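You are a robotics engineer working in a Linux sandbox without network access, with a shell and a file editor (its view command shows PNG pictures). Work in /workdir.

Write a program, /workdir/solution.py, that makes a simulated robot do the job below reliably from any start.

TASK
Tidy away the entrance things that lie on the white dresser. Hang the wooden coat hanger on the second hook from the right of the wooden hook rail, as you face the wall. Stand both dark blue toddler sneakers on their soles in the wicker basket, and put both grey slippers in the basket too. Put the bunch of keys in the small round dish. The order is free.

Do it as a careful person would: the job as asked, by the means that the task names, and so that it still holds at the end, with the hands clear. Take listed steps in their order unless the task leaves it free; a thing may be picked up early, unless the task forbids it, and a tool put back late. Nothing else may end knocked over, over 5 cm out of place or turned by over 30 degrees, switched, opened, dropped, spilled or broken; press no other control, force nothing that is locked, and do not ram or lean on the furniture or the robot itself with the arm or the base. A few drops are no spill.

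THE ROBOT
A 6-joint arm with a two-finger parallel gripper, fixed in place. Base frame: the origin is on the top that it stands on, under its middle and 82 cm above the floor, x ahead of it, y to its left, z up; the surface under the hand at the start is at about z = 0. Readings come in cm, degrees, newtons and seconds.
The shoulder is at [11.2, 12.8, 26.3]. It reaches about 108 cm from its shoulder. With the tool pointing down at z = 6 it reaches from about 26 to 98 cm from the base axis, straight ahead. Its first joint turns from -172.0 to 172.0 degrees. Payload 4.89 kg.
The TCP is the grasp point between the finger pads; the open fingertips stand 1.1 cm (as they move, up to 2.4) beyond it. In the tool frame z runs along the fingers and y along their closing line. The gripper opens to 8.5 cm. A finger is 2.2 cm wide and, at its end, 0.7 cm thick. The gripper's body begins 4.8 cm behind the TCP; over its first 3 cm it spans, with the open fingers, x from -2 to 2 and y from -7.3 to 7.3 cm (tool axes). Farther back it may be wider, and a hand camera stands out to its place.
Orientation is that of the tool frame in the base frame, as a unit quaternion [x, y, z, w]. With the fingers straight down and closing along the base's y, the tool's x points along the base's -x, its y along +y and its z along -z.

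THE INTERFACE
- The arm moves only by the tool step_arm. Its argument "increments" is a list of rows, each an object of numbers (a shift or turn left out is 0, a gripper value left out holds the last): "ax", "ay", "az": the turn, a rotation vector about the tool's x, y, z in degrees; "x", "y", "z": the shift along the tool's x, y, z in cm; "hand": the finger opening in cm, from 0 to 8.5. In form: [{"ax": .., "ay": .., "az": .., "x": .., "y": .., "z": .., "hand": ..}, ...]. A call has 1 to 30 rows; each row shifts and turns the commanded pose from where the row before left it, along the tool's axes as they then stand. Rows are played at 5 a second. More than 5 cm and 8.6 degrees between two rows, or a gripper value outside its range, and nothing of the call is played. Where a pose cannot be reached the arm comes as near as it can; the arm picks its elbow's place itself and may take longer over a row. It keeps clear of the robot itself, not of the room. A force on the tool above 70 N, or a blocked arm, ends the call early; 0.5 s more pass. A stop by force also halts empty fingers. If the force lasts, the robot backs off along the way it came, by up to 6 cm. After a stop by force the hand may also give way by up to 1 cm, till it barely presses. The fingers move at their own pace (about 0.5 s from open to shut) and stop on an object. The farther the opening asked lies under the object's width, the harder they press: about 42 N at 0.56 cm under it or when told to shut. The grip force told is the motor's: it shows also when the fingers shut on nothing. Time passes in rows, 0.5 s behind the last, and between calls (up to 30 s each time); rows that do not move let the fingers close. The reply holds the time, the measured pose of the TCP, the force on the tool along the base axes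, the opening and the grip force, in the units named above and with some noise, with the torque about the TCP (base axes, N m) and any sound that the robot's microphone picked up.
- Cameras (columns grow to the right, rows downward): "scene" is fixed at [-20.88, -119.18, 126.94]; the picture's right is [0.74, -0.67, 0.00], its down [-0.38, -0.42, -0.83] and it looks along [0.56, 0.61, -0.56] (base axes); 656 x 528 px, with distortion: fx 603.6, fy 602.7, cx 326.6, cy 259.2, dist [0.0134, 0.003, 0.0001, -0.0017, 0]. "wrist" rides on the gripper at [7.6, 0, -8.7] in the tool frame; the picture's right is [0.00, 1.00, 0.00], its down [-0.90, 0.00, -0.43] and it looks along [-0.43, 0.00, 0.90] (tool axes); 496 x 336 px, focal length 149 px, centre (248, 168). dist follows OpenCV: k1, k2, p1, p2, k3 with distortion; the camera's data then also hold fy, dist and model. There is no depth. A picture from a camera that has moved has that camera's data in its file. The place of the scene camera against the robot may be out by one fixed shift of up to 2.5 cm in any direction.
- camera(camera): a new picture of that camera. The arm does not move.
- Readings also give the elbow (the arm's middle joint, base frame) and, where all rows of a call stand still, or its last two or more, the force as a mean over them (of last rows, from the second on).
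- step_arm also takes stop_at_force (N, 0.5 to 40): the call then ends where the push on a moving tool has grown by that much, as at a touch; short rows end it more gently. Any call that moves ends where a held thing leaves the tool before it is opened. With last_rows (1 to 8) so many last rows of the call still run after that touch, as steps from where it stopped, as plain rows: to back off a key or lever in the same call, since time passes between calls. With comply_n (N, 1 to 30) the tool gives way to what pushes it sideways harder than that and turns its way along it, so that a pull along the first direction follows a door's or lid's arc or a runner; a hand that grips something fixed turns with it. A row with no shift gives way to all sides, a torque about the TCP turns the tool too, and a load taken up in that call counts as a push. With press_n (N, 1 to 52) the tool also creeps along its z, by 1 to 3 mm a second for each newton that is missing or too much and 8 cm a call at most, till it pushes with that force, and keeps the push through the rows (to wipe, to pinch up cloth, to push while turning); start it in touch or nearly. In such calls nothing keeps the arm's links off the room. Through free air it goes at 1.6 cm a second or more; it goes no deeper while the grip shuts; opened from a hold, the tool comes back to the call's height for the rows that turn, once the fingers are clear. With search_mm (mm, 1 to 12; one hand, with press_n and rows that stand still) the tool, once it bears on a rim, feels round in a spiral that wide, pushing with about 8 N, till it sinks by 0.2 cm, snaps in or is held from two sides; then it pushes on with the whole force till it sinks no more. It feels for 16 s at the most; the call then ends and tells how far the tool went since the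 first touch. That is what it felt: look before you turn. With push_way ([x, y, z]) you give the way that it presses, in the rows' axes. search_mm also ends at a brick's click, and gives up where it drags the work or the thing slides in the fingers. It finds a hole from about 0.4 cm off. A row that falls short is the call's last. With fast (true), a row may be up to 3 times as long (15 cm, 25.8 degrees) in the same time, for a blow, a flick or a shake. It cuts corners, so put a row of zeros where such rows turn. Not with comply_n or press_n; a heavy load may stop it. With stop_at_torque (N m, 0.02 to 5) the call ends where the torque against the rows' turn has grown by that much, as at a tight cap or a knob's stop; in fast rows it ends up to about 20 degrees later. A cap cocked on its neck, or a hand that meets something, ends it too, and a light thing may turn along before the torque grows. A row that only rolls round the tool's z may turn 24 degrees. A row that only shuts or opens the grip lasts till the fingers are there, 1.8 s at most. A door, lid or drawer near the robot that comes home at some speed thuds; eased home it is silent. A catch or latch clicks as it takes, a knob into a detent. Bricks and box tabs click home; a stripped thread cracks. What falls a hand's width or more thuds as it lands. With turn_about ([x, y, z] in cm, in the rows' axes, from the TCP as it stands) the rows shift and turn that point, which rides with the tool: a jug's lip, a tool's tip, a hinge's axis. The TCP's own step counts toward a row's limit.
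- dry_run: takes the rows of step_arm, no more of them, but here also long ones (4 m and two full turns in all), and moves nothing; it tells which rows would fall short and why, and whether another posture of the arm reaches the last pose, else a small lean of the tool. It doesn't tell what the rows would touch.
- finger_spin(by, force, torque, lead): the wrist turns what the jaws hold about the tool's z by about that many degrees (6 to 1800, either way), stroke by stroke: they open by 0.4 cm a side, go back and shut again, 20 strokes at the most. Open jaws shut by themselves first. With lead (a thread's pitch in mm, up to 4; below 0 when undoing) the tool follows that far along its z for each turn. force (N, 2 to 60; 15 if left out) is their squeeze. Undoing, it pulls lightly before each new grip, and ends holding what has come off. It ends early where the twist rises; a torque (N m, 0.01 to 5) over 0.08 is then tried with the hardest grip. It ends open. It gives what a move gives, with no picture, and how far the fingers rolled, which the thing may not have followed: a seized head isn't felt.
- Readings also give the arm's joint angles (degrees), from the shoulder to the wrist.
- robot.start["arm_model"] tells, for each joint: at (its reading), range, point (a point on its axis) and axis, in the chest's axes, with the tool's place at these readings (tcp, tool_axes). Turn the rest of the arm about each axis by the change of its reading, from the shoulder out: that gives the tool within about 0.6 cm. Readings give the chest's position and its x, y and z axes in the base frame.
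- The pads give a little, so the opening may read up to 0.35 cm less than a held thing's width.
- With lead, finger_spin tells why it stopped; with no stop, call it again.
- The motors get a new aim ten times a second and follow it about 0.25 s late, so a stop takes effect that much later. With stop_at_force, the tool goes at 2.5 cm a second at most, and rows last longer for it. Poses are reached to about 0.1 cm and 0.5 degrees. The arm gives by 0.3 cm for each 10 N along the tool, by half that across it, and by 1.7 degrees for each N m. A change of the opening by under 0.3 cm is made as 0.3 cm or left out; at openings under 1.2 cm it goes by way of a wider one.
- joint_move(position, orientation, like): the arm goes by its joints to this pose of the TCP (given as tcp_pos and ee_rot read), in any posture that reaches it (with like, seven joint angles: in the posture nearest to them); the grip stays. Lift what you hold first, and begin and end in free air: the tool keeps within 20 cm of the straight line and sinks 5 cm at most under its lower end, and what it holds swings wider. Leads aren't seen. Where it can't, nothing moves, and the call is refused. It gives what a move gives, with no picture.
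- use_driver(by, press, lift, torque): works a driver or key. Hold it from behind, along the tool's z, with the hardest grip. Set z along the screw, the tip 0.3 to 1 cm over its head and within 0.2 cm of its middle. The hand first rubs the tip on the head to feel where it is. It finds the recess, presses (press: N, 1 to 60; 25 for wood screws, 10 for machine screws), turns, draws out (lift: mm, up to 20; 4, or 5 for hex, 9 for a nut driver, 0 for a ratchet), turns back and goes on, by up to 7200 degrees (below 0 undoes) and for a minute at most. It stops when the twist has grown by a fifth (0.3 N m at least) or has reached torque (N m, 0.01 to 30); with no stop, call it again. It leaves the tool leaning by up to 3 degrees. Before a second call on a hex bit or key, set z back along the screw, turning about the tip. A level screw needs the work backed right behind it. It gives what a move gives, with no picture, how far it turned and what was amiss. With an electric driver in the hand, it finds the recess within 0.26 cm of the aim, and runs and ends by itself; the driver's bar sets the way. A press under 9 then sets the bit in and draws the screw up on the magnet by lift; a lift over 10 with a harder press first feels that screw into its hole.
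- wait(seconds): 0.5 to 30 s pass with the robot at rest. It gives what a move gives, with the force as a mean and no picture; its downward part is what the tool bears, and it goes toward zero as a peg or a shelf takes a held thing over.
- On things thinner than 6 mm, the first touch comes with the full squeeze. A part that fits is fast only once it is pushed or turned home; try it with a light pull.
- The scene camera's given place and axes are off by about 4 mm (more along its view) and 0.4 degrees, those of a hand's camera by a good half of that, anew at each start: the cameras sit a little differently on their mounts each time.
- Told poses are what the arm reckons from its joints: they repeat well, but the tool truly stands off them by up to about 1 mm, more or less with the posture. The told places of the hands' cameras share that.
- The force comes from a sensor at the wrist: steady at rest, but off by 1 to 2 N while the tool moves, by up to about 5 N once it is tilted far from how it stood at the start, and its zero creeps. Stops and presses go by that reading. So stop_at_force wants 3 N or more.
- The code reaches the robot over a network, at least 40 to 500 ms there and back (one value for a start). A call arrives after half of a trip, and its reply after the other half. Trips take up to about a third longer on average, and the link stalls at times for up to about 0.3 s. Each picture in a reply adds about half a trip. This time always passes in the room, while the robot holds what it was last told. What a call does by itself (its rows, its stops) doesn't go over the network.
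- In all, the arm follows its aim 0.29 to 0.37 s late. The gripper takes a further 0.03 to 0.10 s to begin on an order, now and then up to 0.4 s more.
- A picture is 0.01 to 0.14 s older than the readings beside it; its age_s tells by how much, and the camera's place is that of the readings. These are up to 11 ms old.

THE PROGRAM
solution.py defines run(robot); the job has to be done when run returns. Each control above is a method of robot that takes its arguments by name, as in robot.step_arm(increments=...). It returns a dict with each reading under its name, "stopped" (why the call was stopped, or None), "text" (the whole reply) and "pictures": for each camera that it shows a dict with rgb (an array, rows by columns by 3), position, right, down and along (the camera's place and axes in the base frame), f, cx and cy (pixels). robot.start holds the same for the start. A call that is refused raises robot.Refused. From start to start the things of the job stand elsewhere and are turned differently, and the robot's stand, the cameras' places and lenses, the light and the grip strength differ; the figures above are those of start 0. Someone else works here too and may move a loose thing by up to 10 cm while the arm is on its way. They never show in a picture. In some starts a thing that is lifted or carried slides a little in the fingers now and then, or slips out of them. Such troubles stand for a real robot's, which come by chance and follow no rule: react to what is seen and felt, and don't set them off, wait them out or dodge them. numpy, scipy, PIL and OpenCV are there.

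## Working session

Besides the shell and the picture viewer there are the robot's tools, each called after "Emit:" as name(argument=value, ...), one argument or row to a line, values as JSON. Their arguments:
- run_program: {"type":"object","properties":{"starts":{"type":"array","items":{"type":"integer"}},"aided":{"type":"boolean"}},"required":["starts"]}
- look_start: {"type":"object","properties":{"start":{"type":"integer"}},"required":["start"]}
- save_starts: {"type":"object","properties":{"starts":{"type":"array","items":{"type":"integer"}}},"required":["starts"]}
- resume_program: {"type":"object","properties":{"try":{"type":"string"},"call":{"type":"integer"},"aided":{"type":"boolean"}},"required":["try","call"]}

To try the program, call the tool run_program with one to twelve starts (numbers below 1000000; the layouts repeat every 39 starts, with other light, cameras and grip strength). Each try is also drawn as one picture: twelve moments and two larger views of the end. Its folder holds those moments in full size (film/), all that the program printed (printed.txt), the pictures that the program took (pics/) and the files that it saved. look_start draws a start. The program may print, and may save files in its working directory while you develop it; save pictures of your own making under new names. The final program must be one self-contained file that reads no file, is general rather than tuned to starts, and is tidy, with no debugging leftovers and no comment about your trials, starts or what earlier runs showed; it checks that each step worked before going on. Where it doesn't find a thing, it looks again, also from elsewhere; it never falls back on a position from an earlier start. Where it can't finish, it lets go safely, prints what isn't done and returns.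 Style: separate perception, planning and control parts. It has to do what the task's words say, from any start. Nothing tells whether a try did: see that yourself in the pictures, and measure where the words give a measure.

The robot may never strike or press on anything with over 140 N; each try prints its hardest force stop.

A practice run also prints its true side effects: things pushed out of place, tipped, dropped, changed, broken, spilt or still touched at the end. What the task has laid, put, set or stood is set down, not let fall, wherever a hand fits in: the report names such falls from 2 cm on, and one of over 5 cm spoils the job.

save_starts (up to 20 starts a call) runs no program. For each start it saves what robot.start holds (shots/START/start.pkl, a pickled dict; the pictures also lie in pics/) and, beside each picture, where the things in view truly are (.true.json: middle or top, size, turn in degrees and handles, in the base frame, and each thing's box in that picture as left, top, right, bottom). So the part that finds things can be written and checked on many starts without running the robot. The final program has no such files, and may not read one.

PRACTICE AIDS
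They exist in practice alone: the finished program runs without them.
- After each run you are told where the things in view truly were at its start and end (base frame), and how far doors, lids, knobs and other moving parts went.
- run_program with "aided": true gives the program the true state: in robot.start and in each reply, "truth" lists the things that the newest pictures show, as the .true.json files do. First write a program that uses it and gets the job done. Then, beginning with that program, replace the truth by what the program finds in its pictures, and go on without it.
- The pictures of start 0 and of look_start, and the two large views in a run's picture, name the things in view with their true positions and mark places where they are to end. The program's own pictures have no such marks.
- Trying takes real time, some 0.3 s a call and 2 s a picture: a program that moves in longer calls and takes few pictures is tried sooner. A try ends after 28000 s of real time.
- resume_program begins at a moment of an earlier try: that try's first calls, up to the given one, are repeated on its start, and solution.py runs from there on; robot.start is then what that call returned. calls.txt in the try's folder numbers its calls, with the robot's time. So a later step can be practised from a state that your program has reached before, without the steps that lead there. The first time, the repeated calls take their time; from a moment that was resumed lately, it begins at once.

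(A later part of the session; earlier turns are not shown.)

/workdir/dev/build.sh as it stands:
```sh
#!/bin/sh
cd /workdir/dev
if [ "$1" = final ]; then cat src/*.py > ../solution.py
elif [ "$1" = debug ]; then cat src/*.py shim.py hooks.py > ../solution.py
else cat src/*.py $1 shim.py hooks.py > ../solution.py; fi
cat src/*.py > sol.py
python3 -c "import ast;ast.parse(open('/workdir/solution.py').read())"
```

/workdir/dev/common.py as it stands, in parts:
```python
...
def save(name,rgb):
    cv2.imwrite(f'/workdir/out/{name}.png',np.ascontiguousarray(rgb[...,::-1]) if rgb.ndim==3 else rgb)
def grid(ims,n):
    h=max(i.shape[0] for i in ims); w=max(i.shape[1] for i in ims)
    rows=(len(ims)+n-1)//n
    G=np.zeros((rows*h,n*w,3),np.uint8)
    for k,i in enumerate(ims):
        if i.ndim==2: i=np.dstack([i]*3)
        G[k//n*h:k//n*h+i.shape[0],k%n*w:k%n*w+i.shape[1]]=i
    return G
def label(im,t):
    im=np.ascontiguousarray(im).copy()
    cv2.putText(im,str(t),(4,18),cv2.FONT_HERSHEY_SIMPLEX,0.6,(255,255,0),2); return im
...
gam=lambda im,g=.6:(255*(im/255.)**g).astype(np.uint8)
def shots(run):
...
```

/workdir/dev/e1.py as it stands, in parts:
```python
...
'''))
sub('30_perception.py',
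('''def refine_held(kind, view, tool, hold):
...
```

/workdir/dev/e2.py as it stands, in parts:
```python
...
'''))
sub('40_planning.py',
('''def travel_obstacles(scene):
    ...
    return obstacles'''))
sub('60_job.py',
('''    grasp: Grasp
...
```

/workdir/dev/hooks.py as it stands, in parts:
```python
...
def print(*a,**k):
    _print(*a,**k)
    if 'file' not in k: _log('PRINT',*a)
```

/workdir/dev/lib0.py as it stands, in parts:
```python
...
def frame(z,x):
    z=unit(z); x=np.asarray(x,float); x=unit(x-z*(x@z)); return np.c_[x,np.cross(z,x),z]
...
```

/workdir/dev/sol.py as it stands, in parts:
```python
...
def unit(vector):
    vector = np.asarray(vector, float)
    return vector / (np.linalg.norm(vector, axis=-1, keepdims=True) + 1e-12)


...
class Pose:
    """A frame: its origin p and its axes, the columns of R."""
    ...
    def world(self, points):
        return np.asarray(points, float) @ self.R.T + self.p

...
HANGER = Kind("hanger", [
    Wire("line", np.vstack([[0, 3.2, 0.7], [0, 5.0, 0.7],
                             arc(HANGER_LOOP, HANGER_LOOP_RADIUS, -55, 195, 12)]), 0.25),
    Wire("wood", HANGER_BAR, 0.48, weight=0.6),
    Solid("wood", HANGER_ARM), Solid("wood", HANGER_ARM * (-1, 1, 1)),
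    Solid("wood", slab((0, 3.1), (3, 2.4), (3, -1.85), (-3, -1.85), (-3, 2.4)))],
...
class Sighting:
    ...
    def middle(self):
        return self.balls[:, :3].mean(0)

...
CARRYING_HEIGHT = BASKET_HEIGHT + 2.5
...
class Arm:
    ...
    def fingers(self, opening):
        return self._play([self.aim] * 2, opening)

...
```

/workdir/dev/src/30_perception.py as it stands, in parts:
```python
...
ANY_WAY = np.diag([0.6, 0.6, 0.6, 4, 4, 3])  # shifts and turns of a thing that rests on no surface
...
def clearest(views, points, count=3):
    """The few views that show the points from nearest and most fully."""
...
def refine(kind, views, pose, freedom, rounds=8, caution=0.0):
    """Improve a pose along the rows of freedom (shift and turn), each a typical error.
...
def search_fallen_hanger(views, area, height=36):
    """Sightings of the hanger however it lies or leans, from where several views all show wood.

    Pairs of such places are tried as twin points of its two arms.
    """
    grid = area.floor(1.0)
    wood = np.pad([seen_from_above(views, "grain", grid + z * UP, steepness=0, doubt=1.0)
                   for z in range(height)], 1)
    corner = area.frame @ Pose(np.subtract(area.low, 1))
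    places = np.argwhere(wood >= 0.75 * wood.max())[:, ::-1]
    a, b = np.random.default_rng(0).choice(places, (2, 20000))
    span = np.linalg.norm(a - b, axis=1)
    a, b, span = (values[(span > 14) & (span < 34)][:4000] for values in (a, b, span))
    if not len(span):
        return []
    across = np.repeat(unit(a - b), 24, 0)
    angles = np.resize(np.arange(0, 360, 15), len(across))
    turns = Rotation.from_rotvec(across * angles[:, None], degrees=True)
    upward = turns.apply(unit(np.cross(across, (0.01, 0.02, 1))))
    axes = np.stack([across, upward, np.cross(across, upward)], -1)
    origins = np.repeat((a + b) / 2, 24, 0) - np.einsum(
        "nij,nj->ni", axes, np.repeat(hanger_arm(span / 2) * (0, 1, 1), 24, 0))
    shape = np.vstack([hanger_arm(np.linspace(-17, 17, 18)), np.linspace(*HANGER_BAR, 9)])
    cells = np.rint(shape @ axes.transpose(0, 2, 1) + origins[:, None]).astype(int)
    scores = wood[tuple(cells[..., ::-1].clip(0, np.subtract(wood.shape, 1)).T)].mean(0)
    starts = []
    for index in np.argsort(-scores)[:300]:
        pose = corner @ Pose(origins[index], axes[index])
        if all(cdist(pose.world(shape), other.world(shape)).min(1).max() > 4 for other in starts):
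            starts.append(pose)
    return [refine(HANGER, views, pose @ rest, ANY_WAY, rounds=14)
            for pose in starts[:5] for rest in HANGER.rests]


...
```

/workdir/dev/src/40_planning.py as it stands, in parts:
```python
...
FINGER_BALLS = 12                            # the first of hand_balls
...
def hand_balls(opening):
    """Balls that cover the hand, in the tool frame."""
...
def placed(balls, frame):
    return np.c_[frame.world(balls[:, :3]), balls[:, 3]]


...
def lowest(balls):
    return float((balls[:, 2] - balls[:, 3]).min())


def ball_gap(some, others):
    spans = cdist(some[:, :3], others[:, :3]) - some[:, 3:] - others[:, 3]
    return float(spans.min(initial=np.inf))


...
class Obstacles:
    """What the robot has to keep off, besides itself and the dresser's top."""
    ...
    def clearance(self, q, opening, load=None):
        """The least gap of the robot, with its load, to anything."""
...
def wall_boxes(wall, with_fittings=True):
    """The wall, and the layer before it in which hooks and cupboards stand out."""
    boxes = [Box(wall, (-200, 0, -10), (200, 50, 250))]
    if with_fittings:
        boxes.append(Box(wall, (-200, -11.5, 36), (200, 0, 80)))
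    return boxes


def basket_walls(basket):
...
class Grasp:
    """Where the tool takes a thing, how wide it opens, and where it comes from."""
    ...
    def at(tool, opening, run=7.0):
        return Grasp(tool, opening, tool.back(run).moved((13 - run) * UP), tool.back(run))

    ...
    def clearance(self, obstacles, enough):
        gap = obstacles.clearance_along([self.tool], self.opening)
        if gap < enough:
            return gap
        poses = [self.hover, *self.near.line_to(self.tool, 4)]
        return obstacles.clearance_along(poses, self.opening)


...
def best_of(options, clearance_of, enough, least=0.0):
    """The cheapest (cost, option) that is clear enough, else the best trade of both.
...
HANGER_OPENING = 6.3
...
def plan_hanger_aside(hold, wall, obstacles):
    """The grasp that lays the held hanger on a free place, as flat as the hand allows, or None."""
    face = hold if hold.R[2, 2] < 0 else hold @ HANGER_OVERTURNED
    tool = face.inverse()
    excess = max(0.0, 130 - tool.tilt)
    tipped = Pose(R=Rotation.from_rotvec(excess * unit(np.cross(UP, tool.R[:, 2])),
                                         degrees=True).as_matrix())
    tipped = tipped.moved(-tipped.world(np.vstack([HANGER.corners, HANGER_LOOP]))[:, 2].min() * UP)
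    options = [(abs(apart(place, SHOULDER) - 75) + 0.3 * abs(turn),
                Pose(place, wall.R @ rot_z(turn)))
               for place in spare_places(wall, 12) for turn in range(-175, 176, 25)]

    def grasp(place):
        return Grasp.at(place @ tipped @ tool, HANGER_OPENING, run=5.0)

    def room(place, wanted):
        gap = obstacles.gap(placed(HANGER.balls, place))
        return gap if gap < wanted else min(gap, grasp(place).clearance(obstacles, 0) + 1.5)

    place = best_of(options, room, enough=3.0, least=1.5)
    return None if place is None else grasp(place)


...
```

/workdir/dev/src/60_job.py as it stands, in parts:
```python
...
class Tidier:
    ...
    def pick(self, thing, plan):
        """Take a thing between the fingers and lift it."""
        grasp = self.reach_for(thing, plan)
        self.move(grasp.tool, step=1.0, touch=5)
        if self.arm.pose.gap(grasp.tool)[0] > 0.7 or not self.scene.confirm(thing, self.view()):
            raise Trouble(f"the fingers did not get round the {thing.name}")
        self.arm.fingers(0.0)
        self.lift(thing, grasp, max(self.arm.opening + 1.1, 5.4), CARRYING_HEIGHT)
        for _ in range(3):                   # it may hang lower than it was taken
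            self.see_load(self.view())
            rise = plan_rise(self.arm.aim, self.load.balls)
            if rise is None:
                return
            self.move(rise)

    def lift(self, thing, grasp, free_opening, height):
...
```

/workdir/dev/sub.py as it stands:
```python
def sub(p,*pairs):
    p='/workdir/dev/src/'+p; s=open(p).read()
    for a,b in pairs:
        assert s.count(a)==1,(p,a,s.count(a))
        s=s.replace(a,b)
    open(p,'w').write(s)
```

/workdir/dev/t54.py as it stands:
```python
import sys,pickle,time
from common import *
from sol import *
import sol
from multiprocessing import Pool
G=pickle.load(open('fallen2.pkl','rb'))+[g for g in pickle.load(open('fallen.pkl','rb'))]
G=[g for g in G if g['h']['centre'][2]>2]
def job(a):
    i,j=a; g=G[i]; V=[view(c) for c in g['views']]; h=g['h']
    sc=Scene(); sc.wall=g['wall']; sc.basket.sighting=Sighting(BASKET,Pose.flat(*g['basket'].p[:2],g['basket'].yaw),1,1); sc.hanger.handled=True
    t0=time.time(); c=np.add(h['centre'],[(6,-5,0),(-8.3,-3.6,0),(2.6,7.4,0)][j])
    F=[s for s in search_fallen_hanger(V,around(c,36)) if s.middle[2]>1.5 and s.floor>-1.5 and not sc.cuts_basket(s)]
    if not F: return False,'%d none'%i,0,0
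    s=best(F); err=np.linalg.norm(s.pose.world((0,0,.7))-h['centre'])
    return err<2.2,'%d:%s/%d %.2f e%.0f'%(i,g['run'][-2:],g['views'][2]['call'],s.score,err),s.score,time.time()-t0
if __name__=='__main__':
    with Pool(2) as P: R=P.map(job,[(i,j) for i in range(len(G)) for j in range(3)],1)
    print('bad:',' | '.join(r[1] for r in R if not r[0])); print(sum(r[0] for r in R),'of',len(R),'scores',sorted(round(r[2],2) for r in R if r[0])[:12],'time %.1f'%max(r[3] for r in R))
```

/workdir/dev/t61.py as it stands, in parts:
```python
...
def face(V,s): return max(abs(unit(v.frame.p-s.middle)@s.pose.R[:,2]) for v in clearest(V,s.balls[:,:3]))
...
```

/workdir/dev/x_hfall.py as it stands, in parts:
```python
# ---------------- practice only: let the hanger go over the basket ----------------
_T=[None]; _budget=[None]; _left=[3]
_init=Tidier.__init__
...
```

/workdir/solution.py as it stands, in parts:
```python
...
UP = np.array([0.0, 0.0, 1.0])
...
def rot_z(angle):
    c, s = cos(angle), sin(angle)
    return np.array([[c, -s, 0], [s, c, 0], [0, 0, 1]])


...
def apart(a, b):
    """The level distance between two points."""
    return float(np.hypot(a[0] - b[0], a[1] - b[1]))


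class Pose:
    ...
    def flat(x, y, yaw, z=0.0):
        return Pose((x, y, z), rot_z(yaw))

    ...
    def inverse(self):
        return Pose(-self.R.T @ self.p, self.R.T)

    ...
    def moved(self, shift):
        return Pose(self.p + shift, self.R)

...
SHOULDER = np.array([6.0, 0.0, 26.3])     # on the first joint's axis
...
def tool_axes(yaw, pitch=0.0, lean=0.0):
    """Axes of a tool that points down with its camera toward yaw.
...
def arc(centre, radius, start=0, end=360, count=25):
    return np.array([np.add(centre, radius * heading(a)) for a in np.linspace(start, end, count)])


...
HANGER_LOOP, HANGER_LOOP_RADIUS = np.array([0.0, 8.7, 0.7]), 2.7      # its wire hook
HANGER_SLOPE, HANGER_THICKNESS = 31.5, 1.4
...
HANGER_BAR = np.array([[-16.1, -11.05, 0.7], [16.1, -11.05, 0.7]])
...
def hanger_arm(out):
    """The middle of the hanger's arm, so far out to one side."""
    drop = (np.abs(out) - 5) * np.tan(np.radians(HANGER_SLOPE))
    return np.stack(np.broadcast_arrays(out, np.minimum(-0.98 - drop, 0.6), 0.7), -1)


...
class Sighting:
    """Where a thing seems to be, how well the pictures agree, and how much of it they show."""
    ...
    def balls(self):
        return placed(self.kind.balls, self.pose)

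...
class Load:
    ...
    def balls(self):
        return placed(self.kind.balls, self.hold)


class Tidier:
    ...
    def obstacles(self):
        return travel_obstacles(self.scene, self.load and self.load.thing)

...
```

```bash
cd /workdir/dev; python3 - <<'E'
from sub import sub
sub('30_perception.py',
('''    Pairs of such places are tried as twin points of its two arms.
    """
''','''    Pairs of such places are tried as twin points of its two arms.
    """
    def shows_face(pose):                    # edge on, any strip of wood would pass for it
        return any(abs(unit(view.frame.p - pose.p) @ pose.R[:, 2]) > 0.5
                   for view in clearest(views, pose.world(shape)))

'''),
('''    for index in np.argsort(-scores)[:300]:
        pose = corner @ Pose(origins[index], axes[index])
        if all(cdist(pose.world(shape), other.world(shape)).min(1).max() > 4 for other in starts):
            starts.append(pose)
    return [refine(HANGER, views, pose @ rest, ANY_WAY, rounds=14)
            for pose in starts[:5] for rest in HANGER.rests]
''','''    for pose in filter(shows_face, (corner @ Pose(origins[index], axes[index])
                                    for index in np.argsort(-scores)[:600])):
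        if all(cdist(pose.world(shape), other.world(shape)).min(1).max() > 4 for other in starts):
            starts.append(pose)
    found = [refine(HANGER, views, pose @ rest, ANY_WAY, rounds=14)
             for pose in starts[:6] for rest in HANGER.rests]
    return [sighting for sighting in found if shows_face(sighting.pose)]
'''))
E
sh build.sh debug; python3 t54.py; awk -F'[][]' '$2>=129 && $2<=186' ../runs/032_start30/log.txt | grep -v 'search_fallen\|find_hanging\|search hanger' | cut -c1-210; python3 - <<'E'
from common import *
S=[c for c in shots('032_start30') if c['cam']=='wrist' and 136<=c['call']<=147]
print([(c['call'],c['width'],c['T'].get('wooden hanger',{}).get('centre')) for c in S])
save('a',grid([label(gam(c['rgb'],.75),c['call']) for c in S[:6]],3))
E
```

```text
bad: 13 none | 13 none | 13 none | 20 none | 20 none | 20 none | 21 none | 21 none | 21 none
69 of 78 scores [0.46, 0.46, 0.46, 0.46, 0.46, 0.46, 0.46, 0.46, 0.47, 0.49, 0.49, 0.49] time 4.3
[129] refine basket 0.63 seen 1.0 at [56.9 45.1  0. ] yaw 0 tilt 0 | err [-0.1  0.1 -0. ] 0 ttilt None (0.1s) follow_basket<find_fallen_hanger<check_hanger<inspect
[129] refine hanger 0.06 seen 1.0 at [61.3 35.1  0. ] yaw 4 tilt 0 | err [ 7.3 -8.4 -7.7] 12 ttilt 41 (0.1s) best_sighting<follow<find_fallen_hanger<check_hanger
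[135] measure_wall rail 1.00 seen 1.0 at [50.2 64.5  0. ] yaw -0 tilt 0 | err [ 0.1 -0.5 -0. ] -0 ttilt None (3.6s) measure_hook<hang_hanger<work_on<tidy
[135] plan_hanger_rescue [53.2 35.4 16. ] q [ 25  28  96 114  93  34] tilt 11 open 6.3 slide None (0.2s) plan_hanger_grasp<g<reach_for<pick
[135] plan_hanger_grasp [53.2 35.4 16. ] q [ 25  28  96 114  93  34] tilt 11 open 6.3 slide None (1.6s) reach_for<pick<hang_hanger<work_on
[137] refine hanger 0.54 seen 0.9 at [53.7 43.3  8.5] yaw -9 tilt 39 | err [-0.1  0.2  0.7] -1 ttilt 41 (0.1s) best_sighting<follow<reach_for<pick
[139] refine hanger 0.52 seen 0.9 at [53.4 43.2  8.5] yaw -9 tilt 39 | err [-0.5  0.2  0.7] -1 ttilt 41 (0.1s) confirm<reach_for<pick<hang_hanger
[141] refine hanger 0.43 seen 0.8 at [52.6 43.3  8.5] yaw -9 tilt 39 | err [-1.3  0.2  0.7] -1 ttilt 41 (0.1s) confirm<pick<hang_hanger<work_on
[144] see_held_hanger hanger 0.48 seen 0.8 at [53.2 42.8 16. ] yaw -10 tilt 41 | err [-0.7  0.3 -0.3] -1 ttilt 44 (2.1s) see_load<pick<hang_hanger<work_on
[146] see_held_hanger hanger 0.44 seen 0.7 at [52.7 42.9 23. ] yaw -10 tilt 42 | err [-1.3  0.4 -0.1] -1 ttilt 44 (2.3s) see_load<pick<hang_hanger<work_on
[146] plan_hanger_aside None (0.7s) hang_hanger<work_on<tidy
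[148] STOP stopped in row 15: the force on the tool changed by as much as was asked; the commanded po straight<move<put_back<hang_hanger [53.1 35.  15.8] [ 0.3 -0.2  1.2] [ 25  28   0  97 114  93  33]
[166] refine basket 0.59 seen 1.0 at [57.  45.2  0. ] yaw 0 tilt 0 | err [-0.   0.2 -0. ] 0 ttilt None (0.0s) follow_basket<find_fallen_hanger<check_hanger<inspect
[166] refine hanger 0.18 seen 1.0 at [54.2 44.3  0. ] yaw -5 tilt 0 | err [ 0.1  0.9 -7.7] 3 ttilt 41 (0.1s) best_sighting<follow<find_fallen_hanger<check_hanger
[172] measure_wall rail 1.00 seen 1.0 at [50.2 64.5  0. ] yaw -0 tilt 0 | err [ 0.1 -0.5 -0. ] -0 ttilt None (2.4s) measure_hook<hang_hanger<work_on<tidy
[172] plan_hanger_rescue [54.  35.  15.9] q [  25   30   94  111   95 -147] tilt 13 open 6.3 slide None (0.1s) plan_hanger_grasp<g<reach_for<pick
[172] plan_hanger_grasp [54.  35.  15.9] q [  25   30   94  111   95 -147] tilt 13 open 6.3 slide None (1.0s) reach_for<pick<hang_hanger<work_on
[174] refine hanger 0.55 seen 0.9 at [54.2 43.3  8. ] yaw -8 tilt 41 | err [0.2 0.3 0.1] 0 ttilt 41 (0.1s) best_sighting<follow<reach_for<pick
[176] refine hanger 0.54 seen 0.9 at [54.6 43.2  8. ] yaw -8 tilt 41 | err [0.6 0.2 0.1] 0 ttilt 41 (0.1s) confirm<reach_for<pick<hang_hanger
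[178] refine hanger 0.43 seen 0.8 at [53.9 43.3  8. ] yaw -10 tilt 41 | err [-0.   0.3  0.1] -2 ttilt 41 (0.1s) confirm<pick<hang_hanger<work_on
[181] see_held_hanger hanger 0.48 seen 0.7 at [54.2 42.9 16.6] yaw -10 tilt 46 | err [0.3 0.2 0. ] -1 ttilt 47 (2.2s) see_load<pick<hang_hanger<work_on
[183] see_held_hanger hanger 0.43 seen 0.8 at [53.7 42.9 23.4] yaw -9 tilt 45 | err [-0.1  0.2  0. ] 0 ttilt 47 (2.1s) see_load<pick<hang_hanger<work_on
[183] plan_hanger_aside None (0.5s) hang_hanger<work_on<tidy
[185] STOP stopped in row 15: the force on the tool changed by as much as was asked; the commanded po straight<move<put_back<hang_hanger [54.5 35.3 15.7] [ 0.7 -0.8  1.2] [  25   30    0   93  111   95 -147]
[(137, 6.32, [54.0, 43.5, 8.4]), (139, 6.32, [54.0, 43.5, 8.4]), (141, 6.32, [54.0, 43.5, 8.4]), (144, 1.05, [54.0, 43.0, 16.8]), (146, 1.05, [54.1, 43.0, 23.6])]
```

View /workdir/out/a.png

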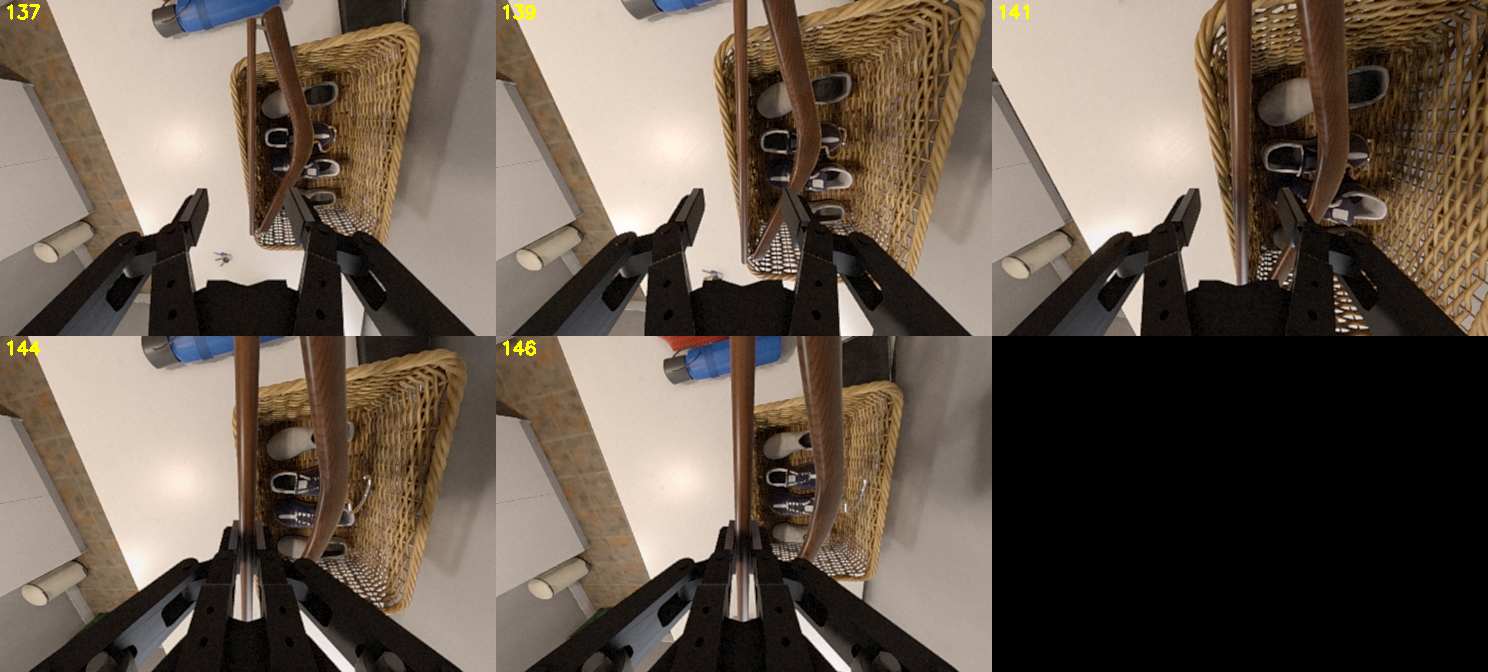

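```bash
cd /workdir/dev; python3 - <<'E'
from sub import sub
sub('40_planning.py',
('''    tool = face.inverse()
    excess = max(0.0, 130 - tool.tilt)
    tipped = Pose(R=Rotation.from_rotvec(excess * unit(np.cross(UP, tool.R[:, 2])),
                                         degrees=True).as_matrix())
    tipped = tipped.moved(-tipped.world(np.vstack([HANGER.corners, HANGER_LOOP]))[:, 2].min() * UP)
    options = [(abs(apart(place, SHOULDER) - 75) + 0.3 * abs(turn),
                Pose(place, wall.R @ rot_z(turn)))
               for place in spare_places(wall, 12) for turn in range(-175, 176, 25)]

    def grasp(place):
        return Grasp.at(place @ tipped @ tool, HANGER_OPENING, run=5.0)

    def room(place, wanted):
        gap = obstacles.gap(placed(HANGER.balls, place))
        return gap if gap < wanted else min(gap, grasp(place).clearance(obstacles, 0) + 1.5)

    place = best_of(options, room, enough=3.0, least=1.5)
    return None if place is None else grasp(place)
''','''    axis = unit(np.cross(UP, face.R[2]))
    for tipping in range(0, 91, 5):                  # till the hand is clear of the dresser
        tipped = Pose(R=Rotation.from_rotvec(tipping * axis, degrees=True).as_matrix())
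        tool = tipped.moved(-lowest(placed(HANGER.balls, tipped)) * UP) @ face.inverse()
        if lowest(placed(hand_balls(HANGER_OPENING)[FINGER_BALLS:], tool)) > 1.5:
            break
    tool = tool.moved(-0.8 * UP)                     # the balls stand out from the wood
    options = [(abs(apart(place, SHOULDER) - 75) + 0.3 * abs(turn),
                Pose(place, wall.R @ rot_z(turn)))
               for place in spare_places(wall, 12) for turn in range(-175, 176, 25)]

    def grasp(place):
        return Grasp.at(place @ tool, HANGER_OPENING, run=5.0)

    def room(place, wanted):
        gap = obstacles.gap(placed(HANGER.balls, place))
        return gap if gap < wanted else min(gap, grasp(place).clearance(obstacles, 0) + 1.5)

    place = best_of(options, room, enough=3.0, least=1.5)
    return None if place is None else grasp(place)
'''))
E
sh build.sh debug; cat > t62.py <<'E'
from common import *; from sol import *; import sol
wall=Pose.flat(50,64.9,0); obs=Obstacles(wall_boxes(wall)+basket_walls(Pose.flat(57,45,0)),np.array([[91.6,18.2,.4,3],[110,10,1,5.5]]))
for name,pt,along in (('bar',HANGER_BAR.mean(0),0),('barend',HANGER_BAR.mean(0)+(9,0,0),0),('arm',hanger_arm(7),-HANGER_SLOPE)):
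  for flip in (0,180):
    out=[]
    for pitch in (0,30,-30):
      for roll in (range(0,360,30) if name!='arm' else (0,90,180,270)):
        t=Pose(pt,tool_axes(along+flip,pitch,roll)); hold=t.inverse()
        rest=HANGER.balls[np.linalg.norm(HANGER.balls[:,:3]-t.p,axis=1)>5]
        if ball_gap(placed(hand_balls(6.3),t),rest)<0.2: continue
        g=plan_hanger_aside(hold,wall,obs)
        if g is None: out.append('p%d r%d NONE'%(pitch,roll)); continue
        h=g.tool@hold; s=Sighting(HANGER,h,1,1)
        out.append('%d/%d:t%.0f lo%.1f'%(pitch,roll,min(h.tilt,180-h.tilt),min(s.floor,h.world(arc(HANGER_LOOP,2.7))[:,2].min(),h.world(HANGER_BAR)[:,2].min()-.5)))
    print(name,flip,' | '.join(out))
E
python3 t62.py; cp ../solution.py /tmp/keep.py; printf 'def run(robot):\n    robot.wait(seconds=1)\n' > ../solution.py
```

```text
bar 0 0/0:t0 lo0.0 | 0/30:t5 lo-0.2 | 0/60:t15 lo-0.4 | 0/90:t20 lo-0.4 | 0/120:t15 lo-0.4 | 0/150:t5 lo-0.2 | 0/180:t0 lo-0.0 | 0/210:t15 lo-0.5 | 0/330:t15 lo-0.5 | 30/0:t0 lo-0.0 | 30/30:t5 lo-0.1 | 30/60:t15 lo-0.4 | 30/90:t20 lo-0.4 | 30/120:t15 lo-0.4 | 30/150:t5 lo-0.1 | 30/180:t0 lo-0.0 | 30/210:t10 lo-0.1 | 30/330:t10 lo-0.1 | -30/0:t0 lo-0.0 | -30/30:t5 lo-0.1 | -30/60:t15 lo-0.4 | -30/90:t20 lo-0.4 | -30/120:t15 lo-0.4 | -30/150:t5 lo-0.1 | -30/180:t0 lo-0.0 | -30/210:t10 lo-0.1 | -30/330:t10 lo-0.1
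bar 180 0/0:t0 lo0.0 | 0/30:t15 lo-0.5 | 0/150:t15 lo-0.5 | 0/180:t0 lo-0.0 | 0/210:t5 lo-0.2 | 0/240:t15 lo-0.4 | 0/270:t20 lo-0.4 | 0/300:t15 lo-0.4 | 0/330:t5 lo-0.2 | 30/0:t0 lo-0.0 | 30/30:t10 lo-0.1 | 30/150:t10 lo-0.1 | 30/180:t0 lo-0.0 | 30/210:t5 lo-0.1 | 30/240:t15 lo-0.4 | 30/270:t20 lo-0.4 | 30/300:t15 lo-0.4 | 30/330:t5 lo-0.1 | -30/0:t0 lo-0.0 | -30/30:t10 lo-0.1 | -30/150:t10 lo-0.1 | -30/180:t0 lo-0.0 | -30/210:t5 lo-0.1 | -30/240:t15 lo-0.4 | -30/270:t20 lo-0.4 | -30/300:t15 lo-0.4 | -30/330:t5 lo-0.1
barend 0 0/0:t0 lo0.0 | 0/30:t5 lo-0.2 | 0/60:t15 lo-0.4 | 0/90:t20 lo-0.4 | 0/120:t15 lo-0.4 | 0/150:t5 lo-0.2 | 0/180:t0 lo-0.0 | 30/0:t0 lo-0.0 | 30/30:t10 lo-0.2 | 30/60:t20 lo-0.4 | 30/90:t25 lo-0.4 | 30/120:t20 lo-0.4 | 30/150:t10 lo-0.2 | 30/180:t0 lo-0.0 | -30/30:t5 lo-0.1 | -30/60:t15 lo-0.4 | -30/90:t20 lo-0.4 | -30/120:t15 lo-0.4 | -30/150:t5 lo-0.1
barend 180 0/0:t0 lo0.0 | 0/180:t0 lo-0.0 | 0/210:t5 lo-0.2 | 0/240:t15 lo-0.4 | 0/270:t20 lo-0.4 | 0/300:t15 lo-0.4 | 0/330:t5 lo-0.2 | 30/210:t5 lo-0.1 | 30/240:t15 lo-0.4 | 30/270:t20 lo-0.4 | 30/300:t15 lo-0.4 | 30/330:t5 lo-0.1 | -30/0:t0 lo-0.0 | -30/180:t0 lo-0.0 | -30/210:t10 lo-0.2 | -30/240:t20 lo-0.4 | -30/270:t25 lo-0.4 | -30/300:t20 lo-0.4 | -30/330:t10 lo-0.2
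arm 0 0/0:t0 lo0.0 | 0/180:t0 lo-0.0 | 0/270:t20 lo-0.5 | 30/0:t0 lo-0.0 | 30/180:t0 lo-0.0 | -30/0:t0 lo-0.0 | -30/180:t0 lo-0.0 | -30/270:t15 lo-0.1
arm 180 0/0:t0 lo0.0 | 0/90:t20 lo-0.5 | 0/180:t0 lo-0.0 | 30/0:t0 lo-0.0 | 30/90:t15 lo-0.1 | 30/180:t0 lo-0.0 | -30/0:t0 lo-0.0 | -30/180:t0 lo-0.0
```

Emit:
resume_program(
  try="032_start7",
  call=284,
  aided=true,
)

```text
start 7: the program ran to its end; ended at 614 s after 1 calls; force stops 0; side effects: spare hanger is still touched; spare hanger was dropped, not set down; picture: runs/033_start7/film.png
truly, at the start (base frame, cm): wooden hanger middle [98.1, 50.6, 0.7], turned 0.0 degrees; fourth hook rail hook top [69.0, 59.4, 66.8], turned 0.0 degrees; right toddler sneaker middle [28.7, 3.5, 3.6], turned -49.0 degrees; basket top [62.0, 45.0, 0.8], turned 0.0 degrees; left toddler sneaker middle [59.4, -1.8, 3.6], turned -11.0 degrees; left kids slipper middle [49.1, 24.5, 2.3], turned -19.0 degrees; right kids slipper middle [65.9, 9.1, 2.2], turned -10.0 degrees; bunch of keys middle [94.7, 27.6, 0.3], turned -62.0 degrees; key dish top [103.4, -3.6, 0.8], turned 9.0 degrees
truly, at the end (base frame, cm): wooden hanger middle [68.8, 44.7, 62.1], turned 1.0 degrees; fourth hook rail hook top [69.0, 59.4, 66.8], turned 0.0 degrees; right toddler sneaker middle [58.0, 45.0, 4.4], turned -90.0 degrees; basket top [61.7, 44.7, 0.8], turned -1.0 degrees; left toddler sneaker middle [65.4, 44.1, 4.4], turned 97.0 degrees; left kids slipper middle [50.0, 44.9, 3.1], turned -93.0 degrees; right kids slipper middle [73.1, 44.4, 3.0], turned -92.0 degrees; bunch of keys middle [94.7, 27.6, 0.3], turned -60.0 degrees; key dish top [103.4, -3.6, 0.8], turned 9.0 degrees
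truly, parts that move: key cabinet door turns from 0 (shut) to 105 (open) degrees: 0 at the start, 0 to 0 on the way, 0 at the end; top right hall dresser drawer slides from 0 (shut) to 633 (open) mm: 0 at the start, 0 to 0 on the way, 0 at the end; top left hall dresser drawer slides from 0 (shut) to 633 (open) mm: 0 at the start, 0 to 0 on the way, 0 at the end; middle right hall dresser drawer slides from 0 (shut) to 633 (open) mm: 0 at the start, 0 to 0 on the way, 0 at the end
```

Emit:
resume_program(
  try="032_start7",
  call=130,
  aided=true,
)

```text
start 7: the program ran to its end; ended at 285 s after 1 calls; force stops 0; side effects: none; picture: runs/034_start7/film.png
truly, at the start (base frame, cm): wooden hanger middle [98.1, 50.6, 0.7], turned 0.0 degrees; fourth hook rail hook top [69.0, 59.4, 66.8], turned 0.0 degrees; right toddler sneaker middle [28.7, 3.5, 3.6], turned -49.0 degrees; basket top [62.0, 45.0, 0.8], turned 0.0 degrees; left toddler sneaker middle [59.4, -1.8, 3.6], turned -11.0 degrees; left kids slipper middle [49.1, 24.5, 2.3], turned -19.0 degrees; right kids slipper middle [65.9, 9.1, 2.2], turned -10.0 degrees; bunch of keys middle [94.7, 27.6, 0.3], turned -62.0 degrees; key dish top [103.4, -3.6, 0.8], turned 9.0 degrees
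truly, at the end (base frame, cm): wooden hanger middle [99.0, 51.6, 0.7], turned 1.0 degrees; fourth hook rail hook top [69.0, 59.4, 66.8], turned 0.0 degrees; right toddler sneaker middle [58.1, 44.7, 4.4], turned -90.0 degrees; left toddler sneaker middle [65.8, 44.9, 4.4], turned 92.0 degrees; left kids slipper middle [50.0, 45.0, 3.1], turned -93.0 degrees; right kids slipper middle [73.1, 44.7, 3.0], turned -92.0 degrees; bunch of keys middle [94.7, 27.6, 0.3], turned -62.0 degrees; key dish top [103.4, -3.6, 0.8], turned 9.0 degrees
truly, parts that move: key cabinet door turns from 0 (shut) to 105 (open) degrees: 0 at the start, 0 to 0 on the way, 0 at the end; top right hall dresser drawer slides from 0 (shut) to 633 (open) mm: 0 at the start, 0 to 0 on the way, 0 at the end; top left hall dresser drawer slides from 0 (shut) to 633 (open) mm: 0 at the start, 0 to 0 on the way, 0 at the end
```

```bash
cd /workdir/dev; python3 - <<'E'
from sub import sub
sub('60_job.py',
('''        self.arm.fingers(0.0)
        self.lift(thing, grasp, max(self.arm.opening + 1.1, 5.4), CARRYING_HEIGHT)
''','''        self.arm.fingers(0.0)
        hooked = thing is self.scene.hanger and thing.sighting.middle[2] > 3     # over a rim, maybe
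        self.lift(thing, grasp, max(self.arm.opening + 1.1, 5.4), CARRYING_HEIGHT + 9 * hooked)
'''))
E
awk 'length>100{print FILENAME": "FNR": "length}' src/*.py; sed -i 's/_left=\[3\]/_left=[2]/' x_hfall.py; sh build.sh x_hfall.py
```

```text
(no output)
```

Emit:
run_program(
  starts=[12,30,3,9,22,36],
  aided=true,
)

```text
start 12: the program ran to its end; ended at 881 s after 339 calls; force stops 0; side effects: spare hanger was dropped, not set down; picture: runs/035_start12/film.png
truly, at the start (base frame, cm): wooden hanger middle [101.6, -30.0, 0.7], turned -45.0 degrees; fourth hook rail hook top [87.3, -3.3, 66.8], turned -45.0 degrees; right toddler sneaker middle [33.6, -30.1, 3.6], turned -156.0 degrees; left toddler sneaker middle [51.0, -20.2, 3.6], turned -153.0 degrees; left kids slipper middle [76.7, -39.3, 2.3], turned -138.0 degrees; right kids slipper middle [51.5, -46.7, 2.2], turned 14.0 degrees; bunch of keys middle [85.3, -50.6, 0.3], turned -18.0 degrees; key dish top [73.8, -60.1, 0.8], turned 111.0 degrees
truly, at the end (base frame, cm): wooden hanger middle [87.9, -2.6, 55.3], turned 146.0 degrees; fourth hook rail hook top [87.3, -3.3, 66.8], turned -45.0 degrees; right toddler sneaker middle [75.9, -9.6, 4.8], turned -148.0 degrees; basket top [72.1, -8.5, 0.8], turned -45.0 degrees; left toddler sneaker middle [68.8, -6.4, 4.4], turned -132.0 degrees; left kids slipper middle [82.4, -15.9, 3.1], turned -126.0 degrees; right kids slipper middle [63.9, -0.3, 3.0], turned 51.0 degrees; bunch of keys middle [85.3, -50.6, 0.3], turned -18.0 degrees; key dish top [73.8, -60.1, 0.8], turned 111.0 degrees; hat basket middle [72.1, -8.5, 6.5], turned -45.0 degrees; folding umbrella middle [39.8, 1.9, 2.6], turned 45.0 degrees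; wallet middle [64.0, 17.3, 0.9], turned -35.0 degrees
truly, parts that move: key cabinet door turns from 0 (shut) to 105 (open) degrees: 0 at the start, 0 to 0 on the way, 0 at the end; top right hall dresser drawer slides from 0 (shut) to 633 (open) mm: 0 at the start, 0 to 0 on the way, 0 at the end
Trouble: the hanger slipped out of the fingers.
Trouble: the hanger slipped out of the fingers.
Trouble: no way to take the hanger.
Trouble: the hanger did not stay in place.
Everything is tidied away.

start 30: the program ran to its end; ended at 494 s after 222 calls; force stops 0; side effects: none; picture: runs/035_start30/film.png
truly, at the start (base frame, cm): wooden hanger middle [93.1, 50.6, 0.7], turned 0.0 degrees; fourth hook rail hook top [64.0, 59.4, 66.8], turned 0.0 degrees; right toddler sneaker middle [38.2, 9.1, 3.6], turned 48.0 degrees; basket top [57.0, 45.0, 0.8], turned 0.0 degrees; left toddler sneaker middle [47.6, 25.7, 3.6], turned 176.0 degrees; left kids slipper middle [61.7, 13.2, 2.3], turned -174.0 degrees; right kids slipper middle [77.2, 17.6, 2.2], turned -75.0 degrees; bunch of keys middle [91.6, 18.2, 0.3], turned -76.0 degrees; key dish top [110.1, 10.1, 0.8], turned 168.0 degrees
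truly, at the end (base frame, cm): wooden hanger middle [64.1, 60.8, 55.3], turned 4.0 degrees; fourth hook rail hook top [64.0, 59.4, 66.8], turned 0.0 degrees; right toddler sneaker middle [52.5, 44.2, 4.4], turned 87.0 degrees; basket top [57.0, 45.0, 0.8], turned 0.0 degrees; left toddler sneaker middle [59.8, 44.4, 4.4], turned -91.0 degrees; left kids slipper middle [68.2, 44.7, 3.1], turned -80.0 degrees; right kids slipper middle [45.1, 44.3, 3.0], turned -84.0 degrees; bunch of keys middle [91.6, 18.2, 0.3], turned -76.0 degrees; key dish top [110.1, 10.1, 0.8], turned 168.0 degrees; hat basket middle [57.0, 45.0, 6.5], turned 0.0 degrees; folding umbrella middle [26.8, 29.5, 2.6], turned 90.0 degrees; wallet middle [33.0, 57.5, 0.9], turned 10.0 degrees
truly, parts that move: key cabinet door turns from 0 (shut) to 105 (open) degrees: 0 at the start, 0 to 0 on the way, 0 at the end; top right hall dresser drawer slides from 0 (shut) to 633 (open) mm: 0 at the start, 0 to 0 on the way, 0 at the end
Trouble: the hanger slipped out of the fingers.
Trouble: the hanger slipped out of the fingers.
Everything is tidied away.

start 3: the program ran to its end; ended at 553 s after 233 calls; force stops 0; side effects: none; picture: runs/035_start3/film.png
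truly, at the start (base frame, cm): wooden hanger middle [105.1, -33.5, 0.7], turned -45.0 degrees; fourth hook rail hook top [90.8, -6.8, 66.8], turned -45.0 degrees; right toddler sneaker middle [39.2, -37.1, 3.6], turned -88.0 degrees; basket top [75.7, -12.0, 0.8], turned -45.0 degrees; left toddler sneaker middle [44.0, -22.7, 3.6], turned -32.0 degrees; left kids slipper middle [69.4, -38.0, 2.3], turned -119.0 degrees; right kids slipper middle [66.0, -55.0, 2.2], turned -134.0 degrees; bunch of keys middle [79.1, -45.4, 0.3], turned -36.0 degrees; key dish top [75.3, -66.1, 0.8], turned -20.0 degrees
truly, at the end (base frame, cm): wooden hanger middle [91.8, -5.9, 55.3], turned -39.0 degrees; fourth hook rail hook top [90.8, -6.8, 66.8], turned -45.0 degrees; right toddler sneaker middle [77.4, -14.1, 4.4], turned -135.0 degrees; basket top [74.9, -11.4, 0.8], turned -46.0 degrees; left toddler sneaker middle [72.8, -7.4, 4.4], turned 29.0 degrees; left kids slipper middle [66.5, -2.9, 3.1], turned -134.0 degrees; right kids slipper middle [82.7, -19.9, 3.0], turned -133.0 degrees; bunch of keys middle [79.1, -45.4, 0.3], turned -36.0 degrees; key dish top [75.3, -66.1, 0.8], turned -20.0 degrees; hat basket middle [74.9, -11.4, 6.5], turned -46.0 degrees; folding umbrella middle [43.3, -1.6, 2.6], turned 45.0 degrees; wallet middle [67.5, 13.8, 0.9], turned -35.0 degrees
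truly, parts that move: key cabinet door turns from 0 (shut) to 105 (open) degrees: 0 at the start, 0 to 0 on the way, 0 at the end; top right hall dresser drawer slides from 0 (shut) to 633 (open) mm: 0 at the start, 0 to 0 on the way, 0 at the end
Trouble: the fingers did not get round the slipper.
Trouble: the hanger slipped out of the fingers.
Trouble: the hanger slipped out of the fingers.
Everything is tidied away.

start 9: the program ran to its end; ended at 494 s after 218 calls; force stops 0; side effects: none; picture: runs/035_start9/film.png
truly, at the start (base frame, cm): wooden hanger middle [105.4, -30.3, 0.7], turned -43.0 degrees; fourth hook rail hook top [87.3, -3.3, 66.8], turned -45.0 degrees; right toddler sneaker middle [42.3, -15.5, 3.6], turned 55.0 degrees; basket top [72.1, -8.5, 0.8], turned -45.0 degrees; left toddler sneaker middle [56.5, -23.3, 3.6], turned 41.0 degrees; left kids slipper middle [61.5, -31.9, 2.3], turned 45.0 degrees; right kids slipper middle [65.8, -40.7, 2.2], turned -116.0 degrees; bunch of keys middle [82.2, -66.1, 0.3], turned -154.0 degrees; key dish top [62.9, -63.8, 0.8], turned -56.0 degrees
truly, at the end (base frame, cm): wooden hanger middle [87.9, -2.5, 55.3], turned 139.0 degrees; fourth hook rail hook top [87.3, -3.3, 66.8], turned -45.0 degrees; right toddler sneaker middle [73.5, -9.6, 4.4], turned 44.0 degrees; basket top [71.4, -6.9, 0.8], turned -46.0 degrees; left toddler sneaker middle [68.8, -4.1, 4.4], turned 41.0 degrees; left kids slipper middle [63.1, 1.1, 3.1], turned 45.0 degrees; right kids slipper middle [78.6, -15.0, 3.0], turned -129.0 degrees; bunch of keys middle [82.2, -66.1, 0.3], turned -154.0 degrees; key dish top [62.9, -63.8, 0.8], turned -56.0 degrees; hat basket middle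 [71.4, -6.9, 6.5], turned -46.0 degrees; folding umbrella middle [39.8, 1.9, 2.6], turned 45.0 degrees; wallet middle [63.9, 17.8, 0.9], turned -35.0 degrees
truly, parts that move: key cabinet door turns from 0 (shut) to 105 (open) degrees: 0 at the start, 0 to 0 on the way, 0 at the end; top right hall dresser drawer slides from 0 (shut) to 633 (open) mm: 0 at the start, 0 to 0 on the way, 0 at the end; middle right hall dresser drawer slides from 0 (shut) to 633 (open) mm: 0 at the start, 0 to 0 on the way, 0 at the end
Trouble: the hanger slipped out of the fingers.
Trouble: the hanger slipped out of the fingers.
Everything is tidied away.

start 22: the program ran to its end; ended at 570 s after 267 calls; force stops 0; side effects: spare hanger was dropped, not set down; picture: runs/035_start22/film.png
truly, at the start (base frame, cm): wooden hanger middle [101.6, -30.0, 0.7], turned -45.0 degrees; fourth hook rail hook top [87.3, -3.2, 66.8], turned -45.0 degrees; right toddler sneaker middle [39.3, -14.0, 3.6], turned -159.0 degrees; basket top [72.1, -8.5, 0.8], turned -45.0 degrees; left toddler sneaker middle [46.7, -26.7, 3.6], turned 39.0 degrees; left kids slipper middle [55.2, -40.0, 2.3], turned -119.0 degrees; right kids slipper middle [60.1, -53.5, 2.2], turned 21.0 degrees; bunch of keys middle [88.1, -46.3, 0.3], turned -29.0 degrees; key dish top [76.2, -75.1, 0.8], turned -102.0 degrees
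truly, at the end (base frame, cm): wooden hanger middle [87.9, -2.5, 55.3], turned 133.0 degrees; fourth hook rail hook top [87.3, -3.2, 66.8], turned -45.0 degrees; right toddler sneaker middle [69.2, -6.2, 4.4], turned -134.0 degrees; basket top [72.1, -8.5, 0.8], turned -45.0 degrees; left toddler sneaker middle [74.3, -10.6, 4.4], turned 37.0 degrees; left kids slipper middle [64.0, -0.4, 3.1], turned -136.0 degrees; right kids slipper middle [79.7, -16.5, 3.0], turned 46.0 degrees; bunch of keys middle [88.1, -46.3, 0.3], turned -29.0 degrees; key dish top [76.2, -75.1, 0.8], turned -102.0 degrees; hat basket middle [72.1, -8.5, 6.5], turned -45.0 degrees; folding umbrella middle [39.8, 1.9, 2.6], turned 45.0 degrees; wallet middle [64.0, 17.3, 0.9], turned -35.0 degrees
truly, parts that move: key cabinet door turns from 0 (shut) to 105 (open) degrees: 0 at the start, 0 to 0 on the way, 0 at the end
Trouble: the hanger slipped out of the fingers.
Trouble: the hanger slipped out of the fingers.
Everything is tidied away.

start 36: the program ran to its end; ended at 501 s after 218 calls; force stops 0; side effects: none; picture: runs/035_start36/film.png
truly, at the start (base frame, cm): wooden hanger middle [105.1, -33.5, 0.7], turned -45.0 degrees; fourth hook rail hook top [90.8, -6.8, 66.8], turned -45.0 degrees; right toddler sneaker middle [45.4, -13.3, 3.6], turned -151.0 degrees; basket top [75.7, -12.0, 0.8], turned -45.0 degrees; left toddler sneaker middle [51.3, -26.3, 3.6], turned 38.0 degrees; left kids slipper middle [43.6, -43.3, 2.3], turned -117.0 degrees; right kids slipper middle [73.6, -57.1, 2.2], turned 141.0 degrees; bunch of keys middle [86.1, -46.2, 0.3], turned -158.0 degrees; key dish top [60.0, -59.4, 0.8], turned 47.0 degrees
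truly, at the end (base frame, cm): wooden hanger middle [91.5, -5.9, 55.3], turned 128.0 degrees; fourth hook rail hook top [90.8, -6.8, 66.8], turned -45.0 degrees; right toddler sneaker middle [72.3, -9.5, 4.4], turned -139.0 degrees; basket top [75.3, -12.1, 0.8], turned -46.0 degrees; left toddler sneaker middle [77.9, -15.2, 4.4], turned 44.0 degrees; left kids slipper middle [67.1, -3.9, 3.1], turned -137.0 degrees; right kids slipper middle [82.8, -20.5, 3.0], turned -132.0 degrees; bunch of keys middle [86.1, -46.2, 0.3], turned -158.0 degrees; key dish top [60.0, -59.4, 0.8], turned 47.0 degrees; hat basket middle [75.3, -12.1, 6.5], turned -46.0 degrees; folding umbrella middle [43.3, -1.6, 2.6], turned 45.0 degrees; wallet middle [67.5, 13.8, 0.9], turned -35.0 degrees
truly, parts that move: key cabinet door turns from 0 (shut) to 105 (open) degrees: 0 at the start, 0 to 0 on the way, 0 at the end; top right hall dresser drawer slides from 0 (shut) to 633 (open) mm: 0 at the start, 0 to 0 on the way, 0 at the end
Trouble: the hanger slipped out of the fingers.
Trouble: the hanger slipped out of the fingers.
Everything is tidied away.
```

```bash
cd /workdir/dev; python3 hsum.py 035_start12 035_start22 | cut -c1-330; grep -h 'thud' ../runs/035_start22/log.txt ../runs/035_start12/log.txt | cut -c1-120; rm -rf src_v6; cp -r src src_v6; sh build.sh final; python3 -m pyflakes ../solution.py 2>&1 | head; grep -c '' ../solution.py; grep -n 'truth\|open(\|pickle' ../solution.py
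```

```text
035_start12 
  115 FALL->[ -4 -33   7] y-37 t36; 115 the hanger slipped out of the fingers.; 
  151 FALL->[  0 -28  19] y-34 t110; 151 the hanger slipped out of the fingers.; 172 R-; 172 no way to take the hanger.; 251 the hanger did not stay in place.; 339 Everything is tidied away.
035_start22 
  113 FALL->[  8 -43   1] y1 t180; 113 the hanger slipped out of the fingers.; 
  153 FALL->[ 21 -11   6] y129 t141; 153 the hanger slipped out of the fingers.; 174 R; 191 STOP( the force on the )put_back<hang_ha; 267 Everything is tidied away.
[109] heard: thud, thud along<travel<thread_hanger<hang_hanger
[149] heard: thud along<travel<thread_hanger<hang_hanger
python3.13: No module named pyflakes
2355
```

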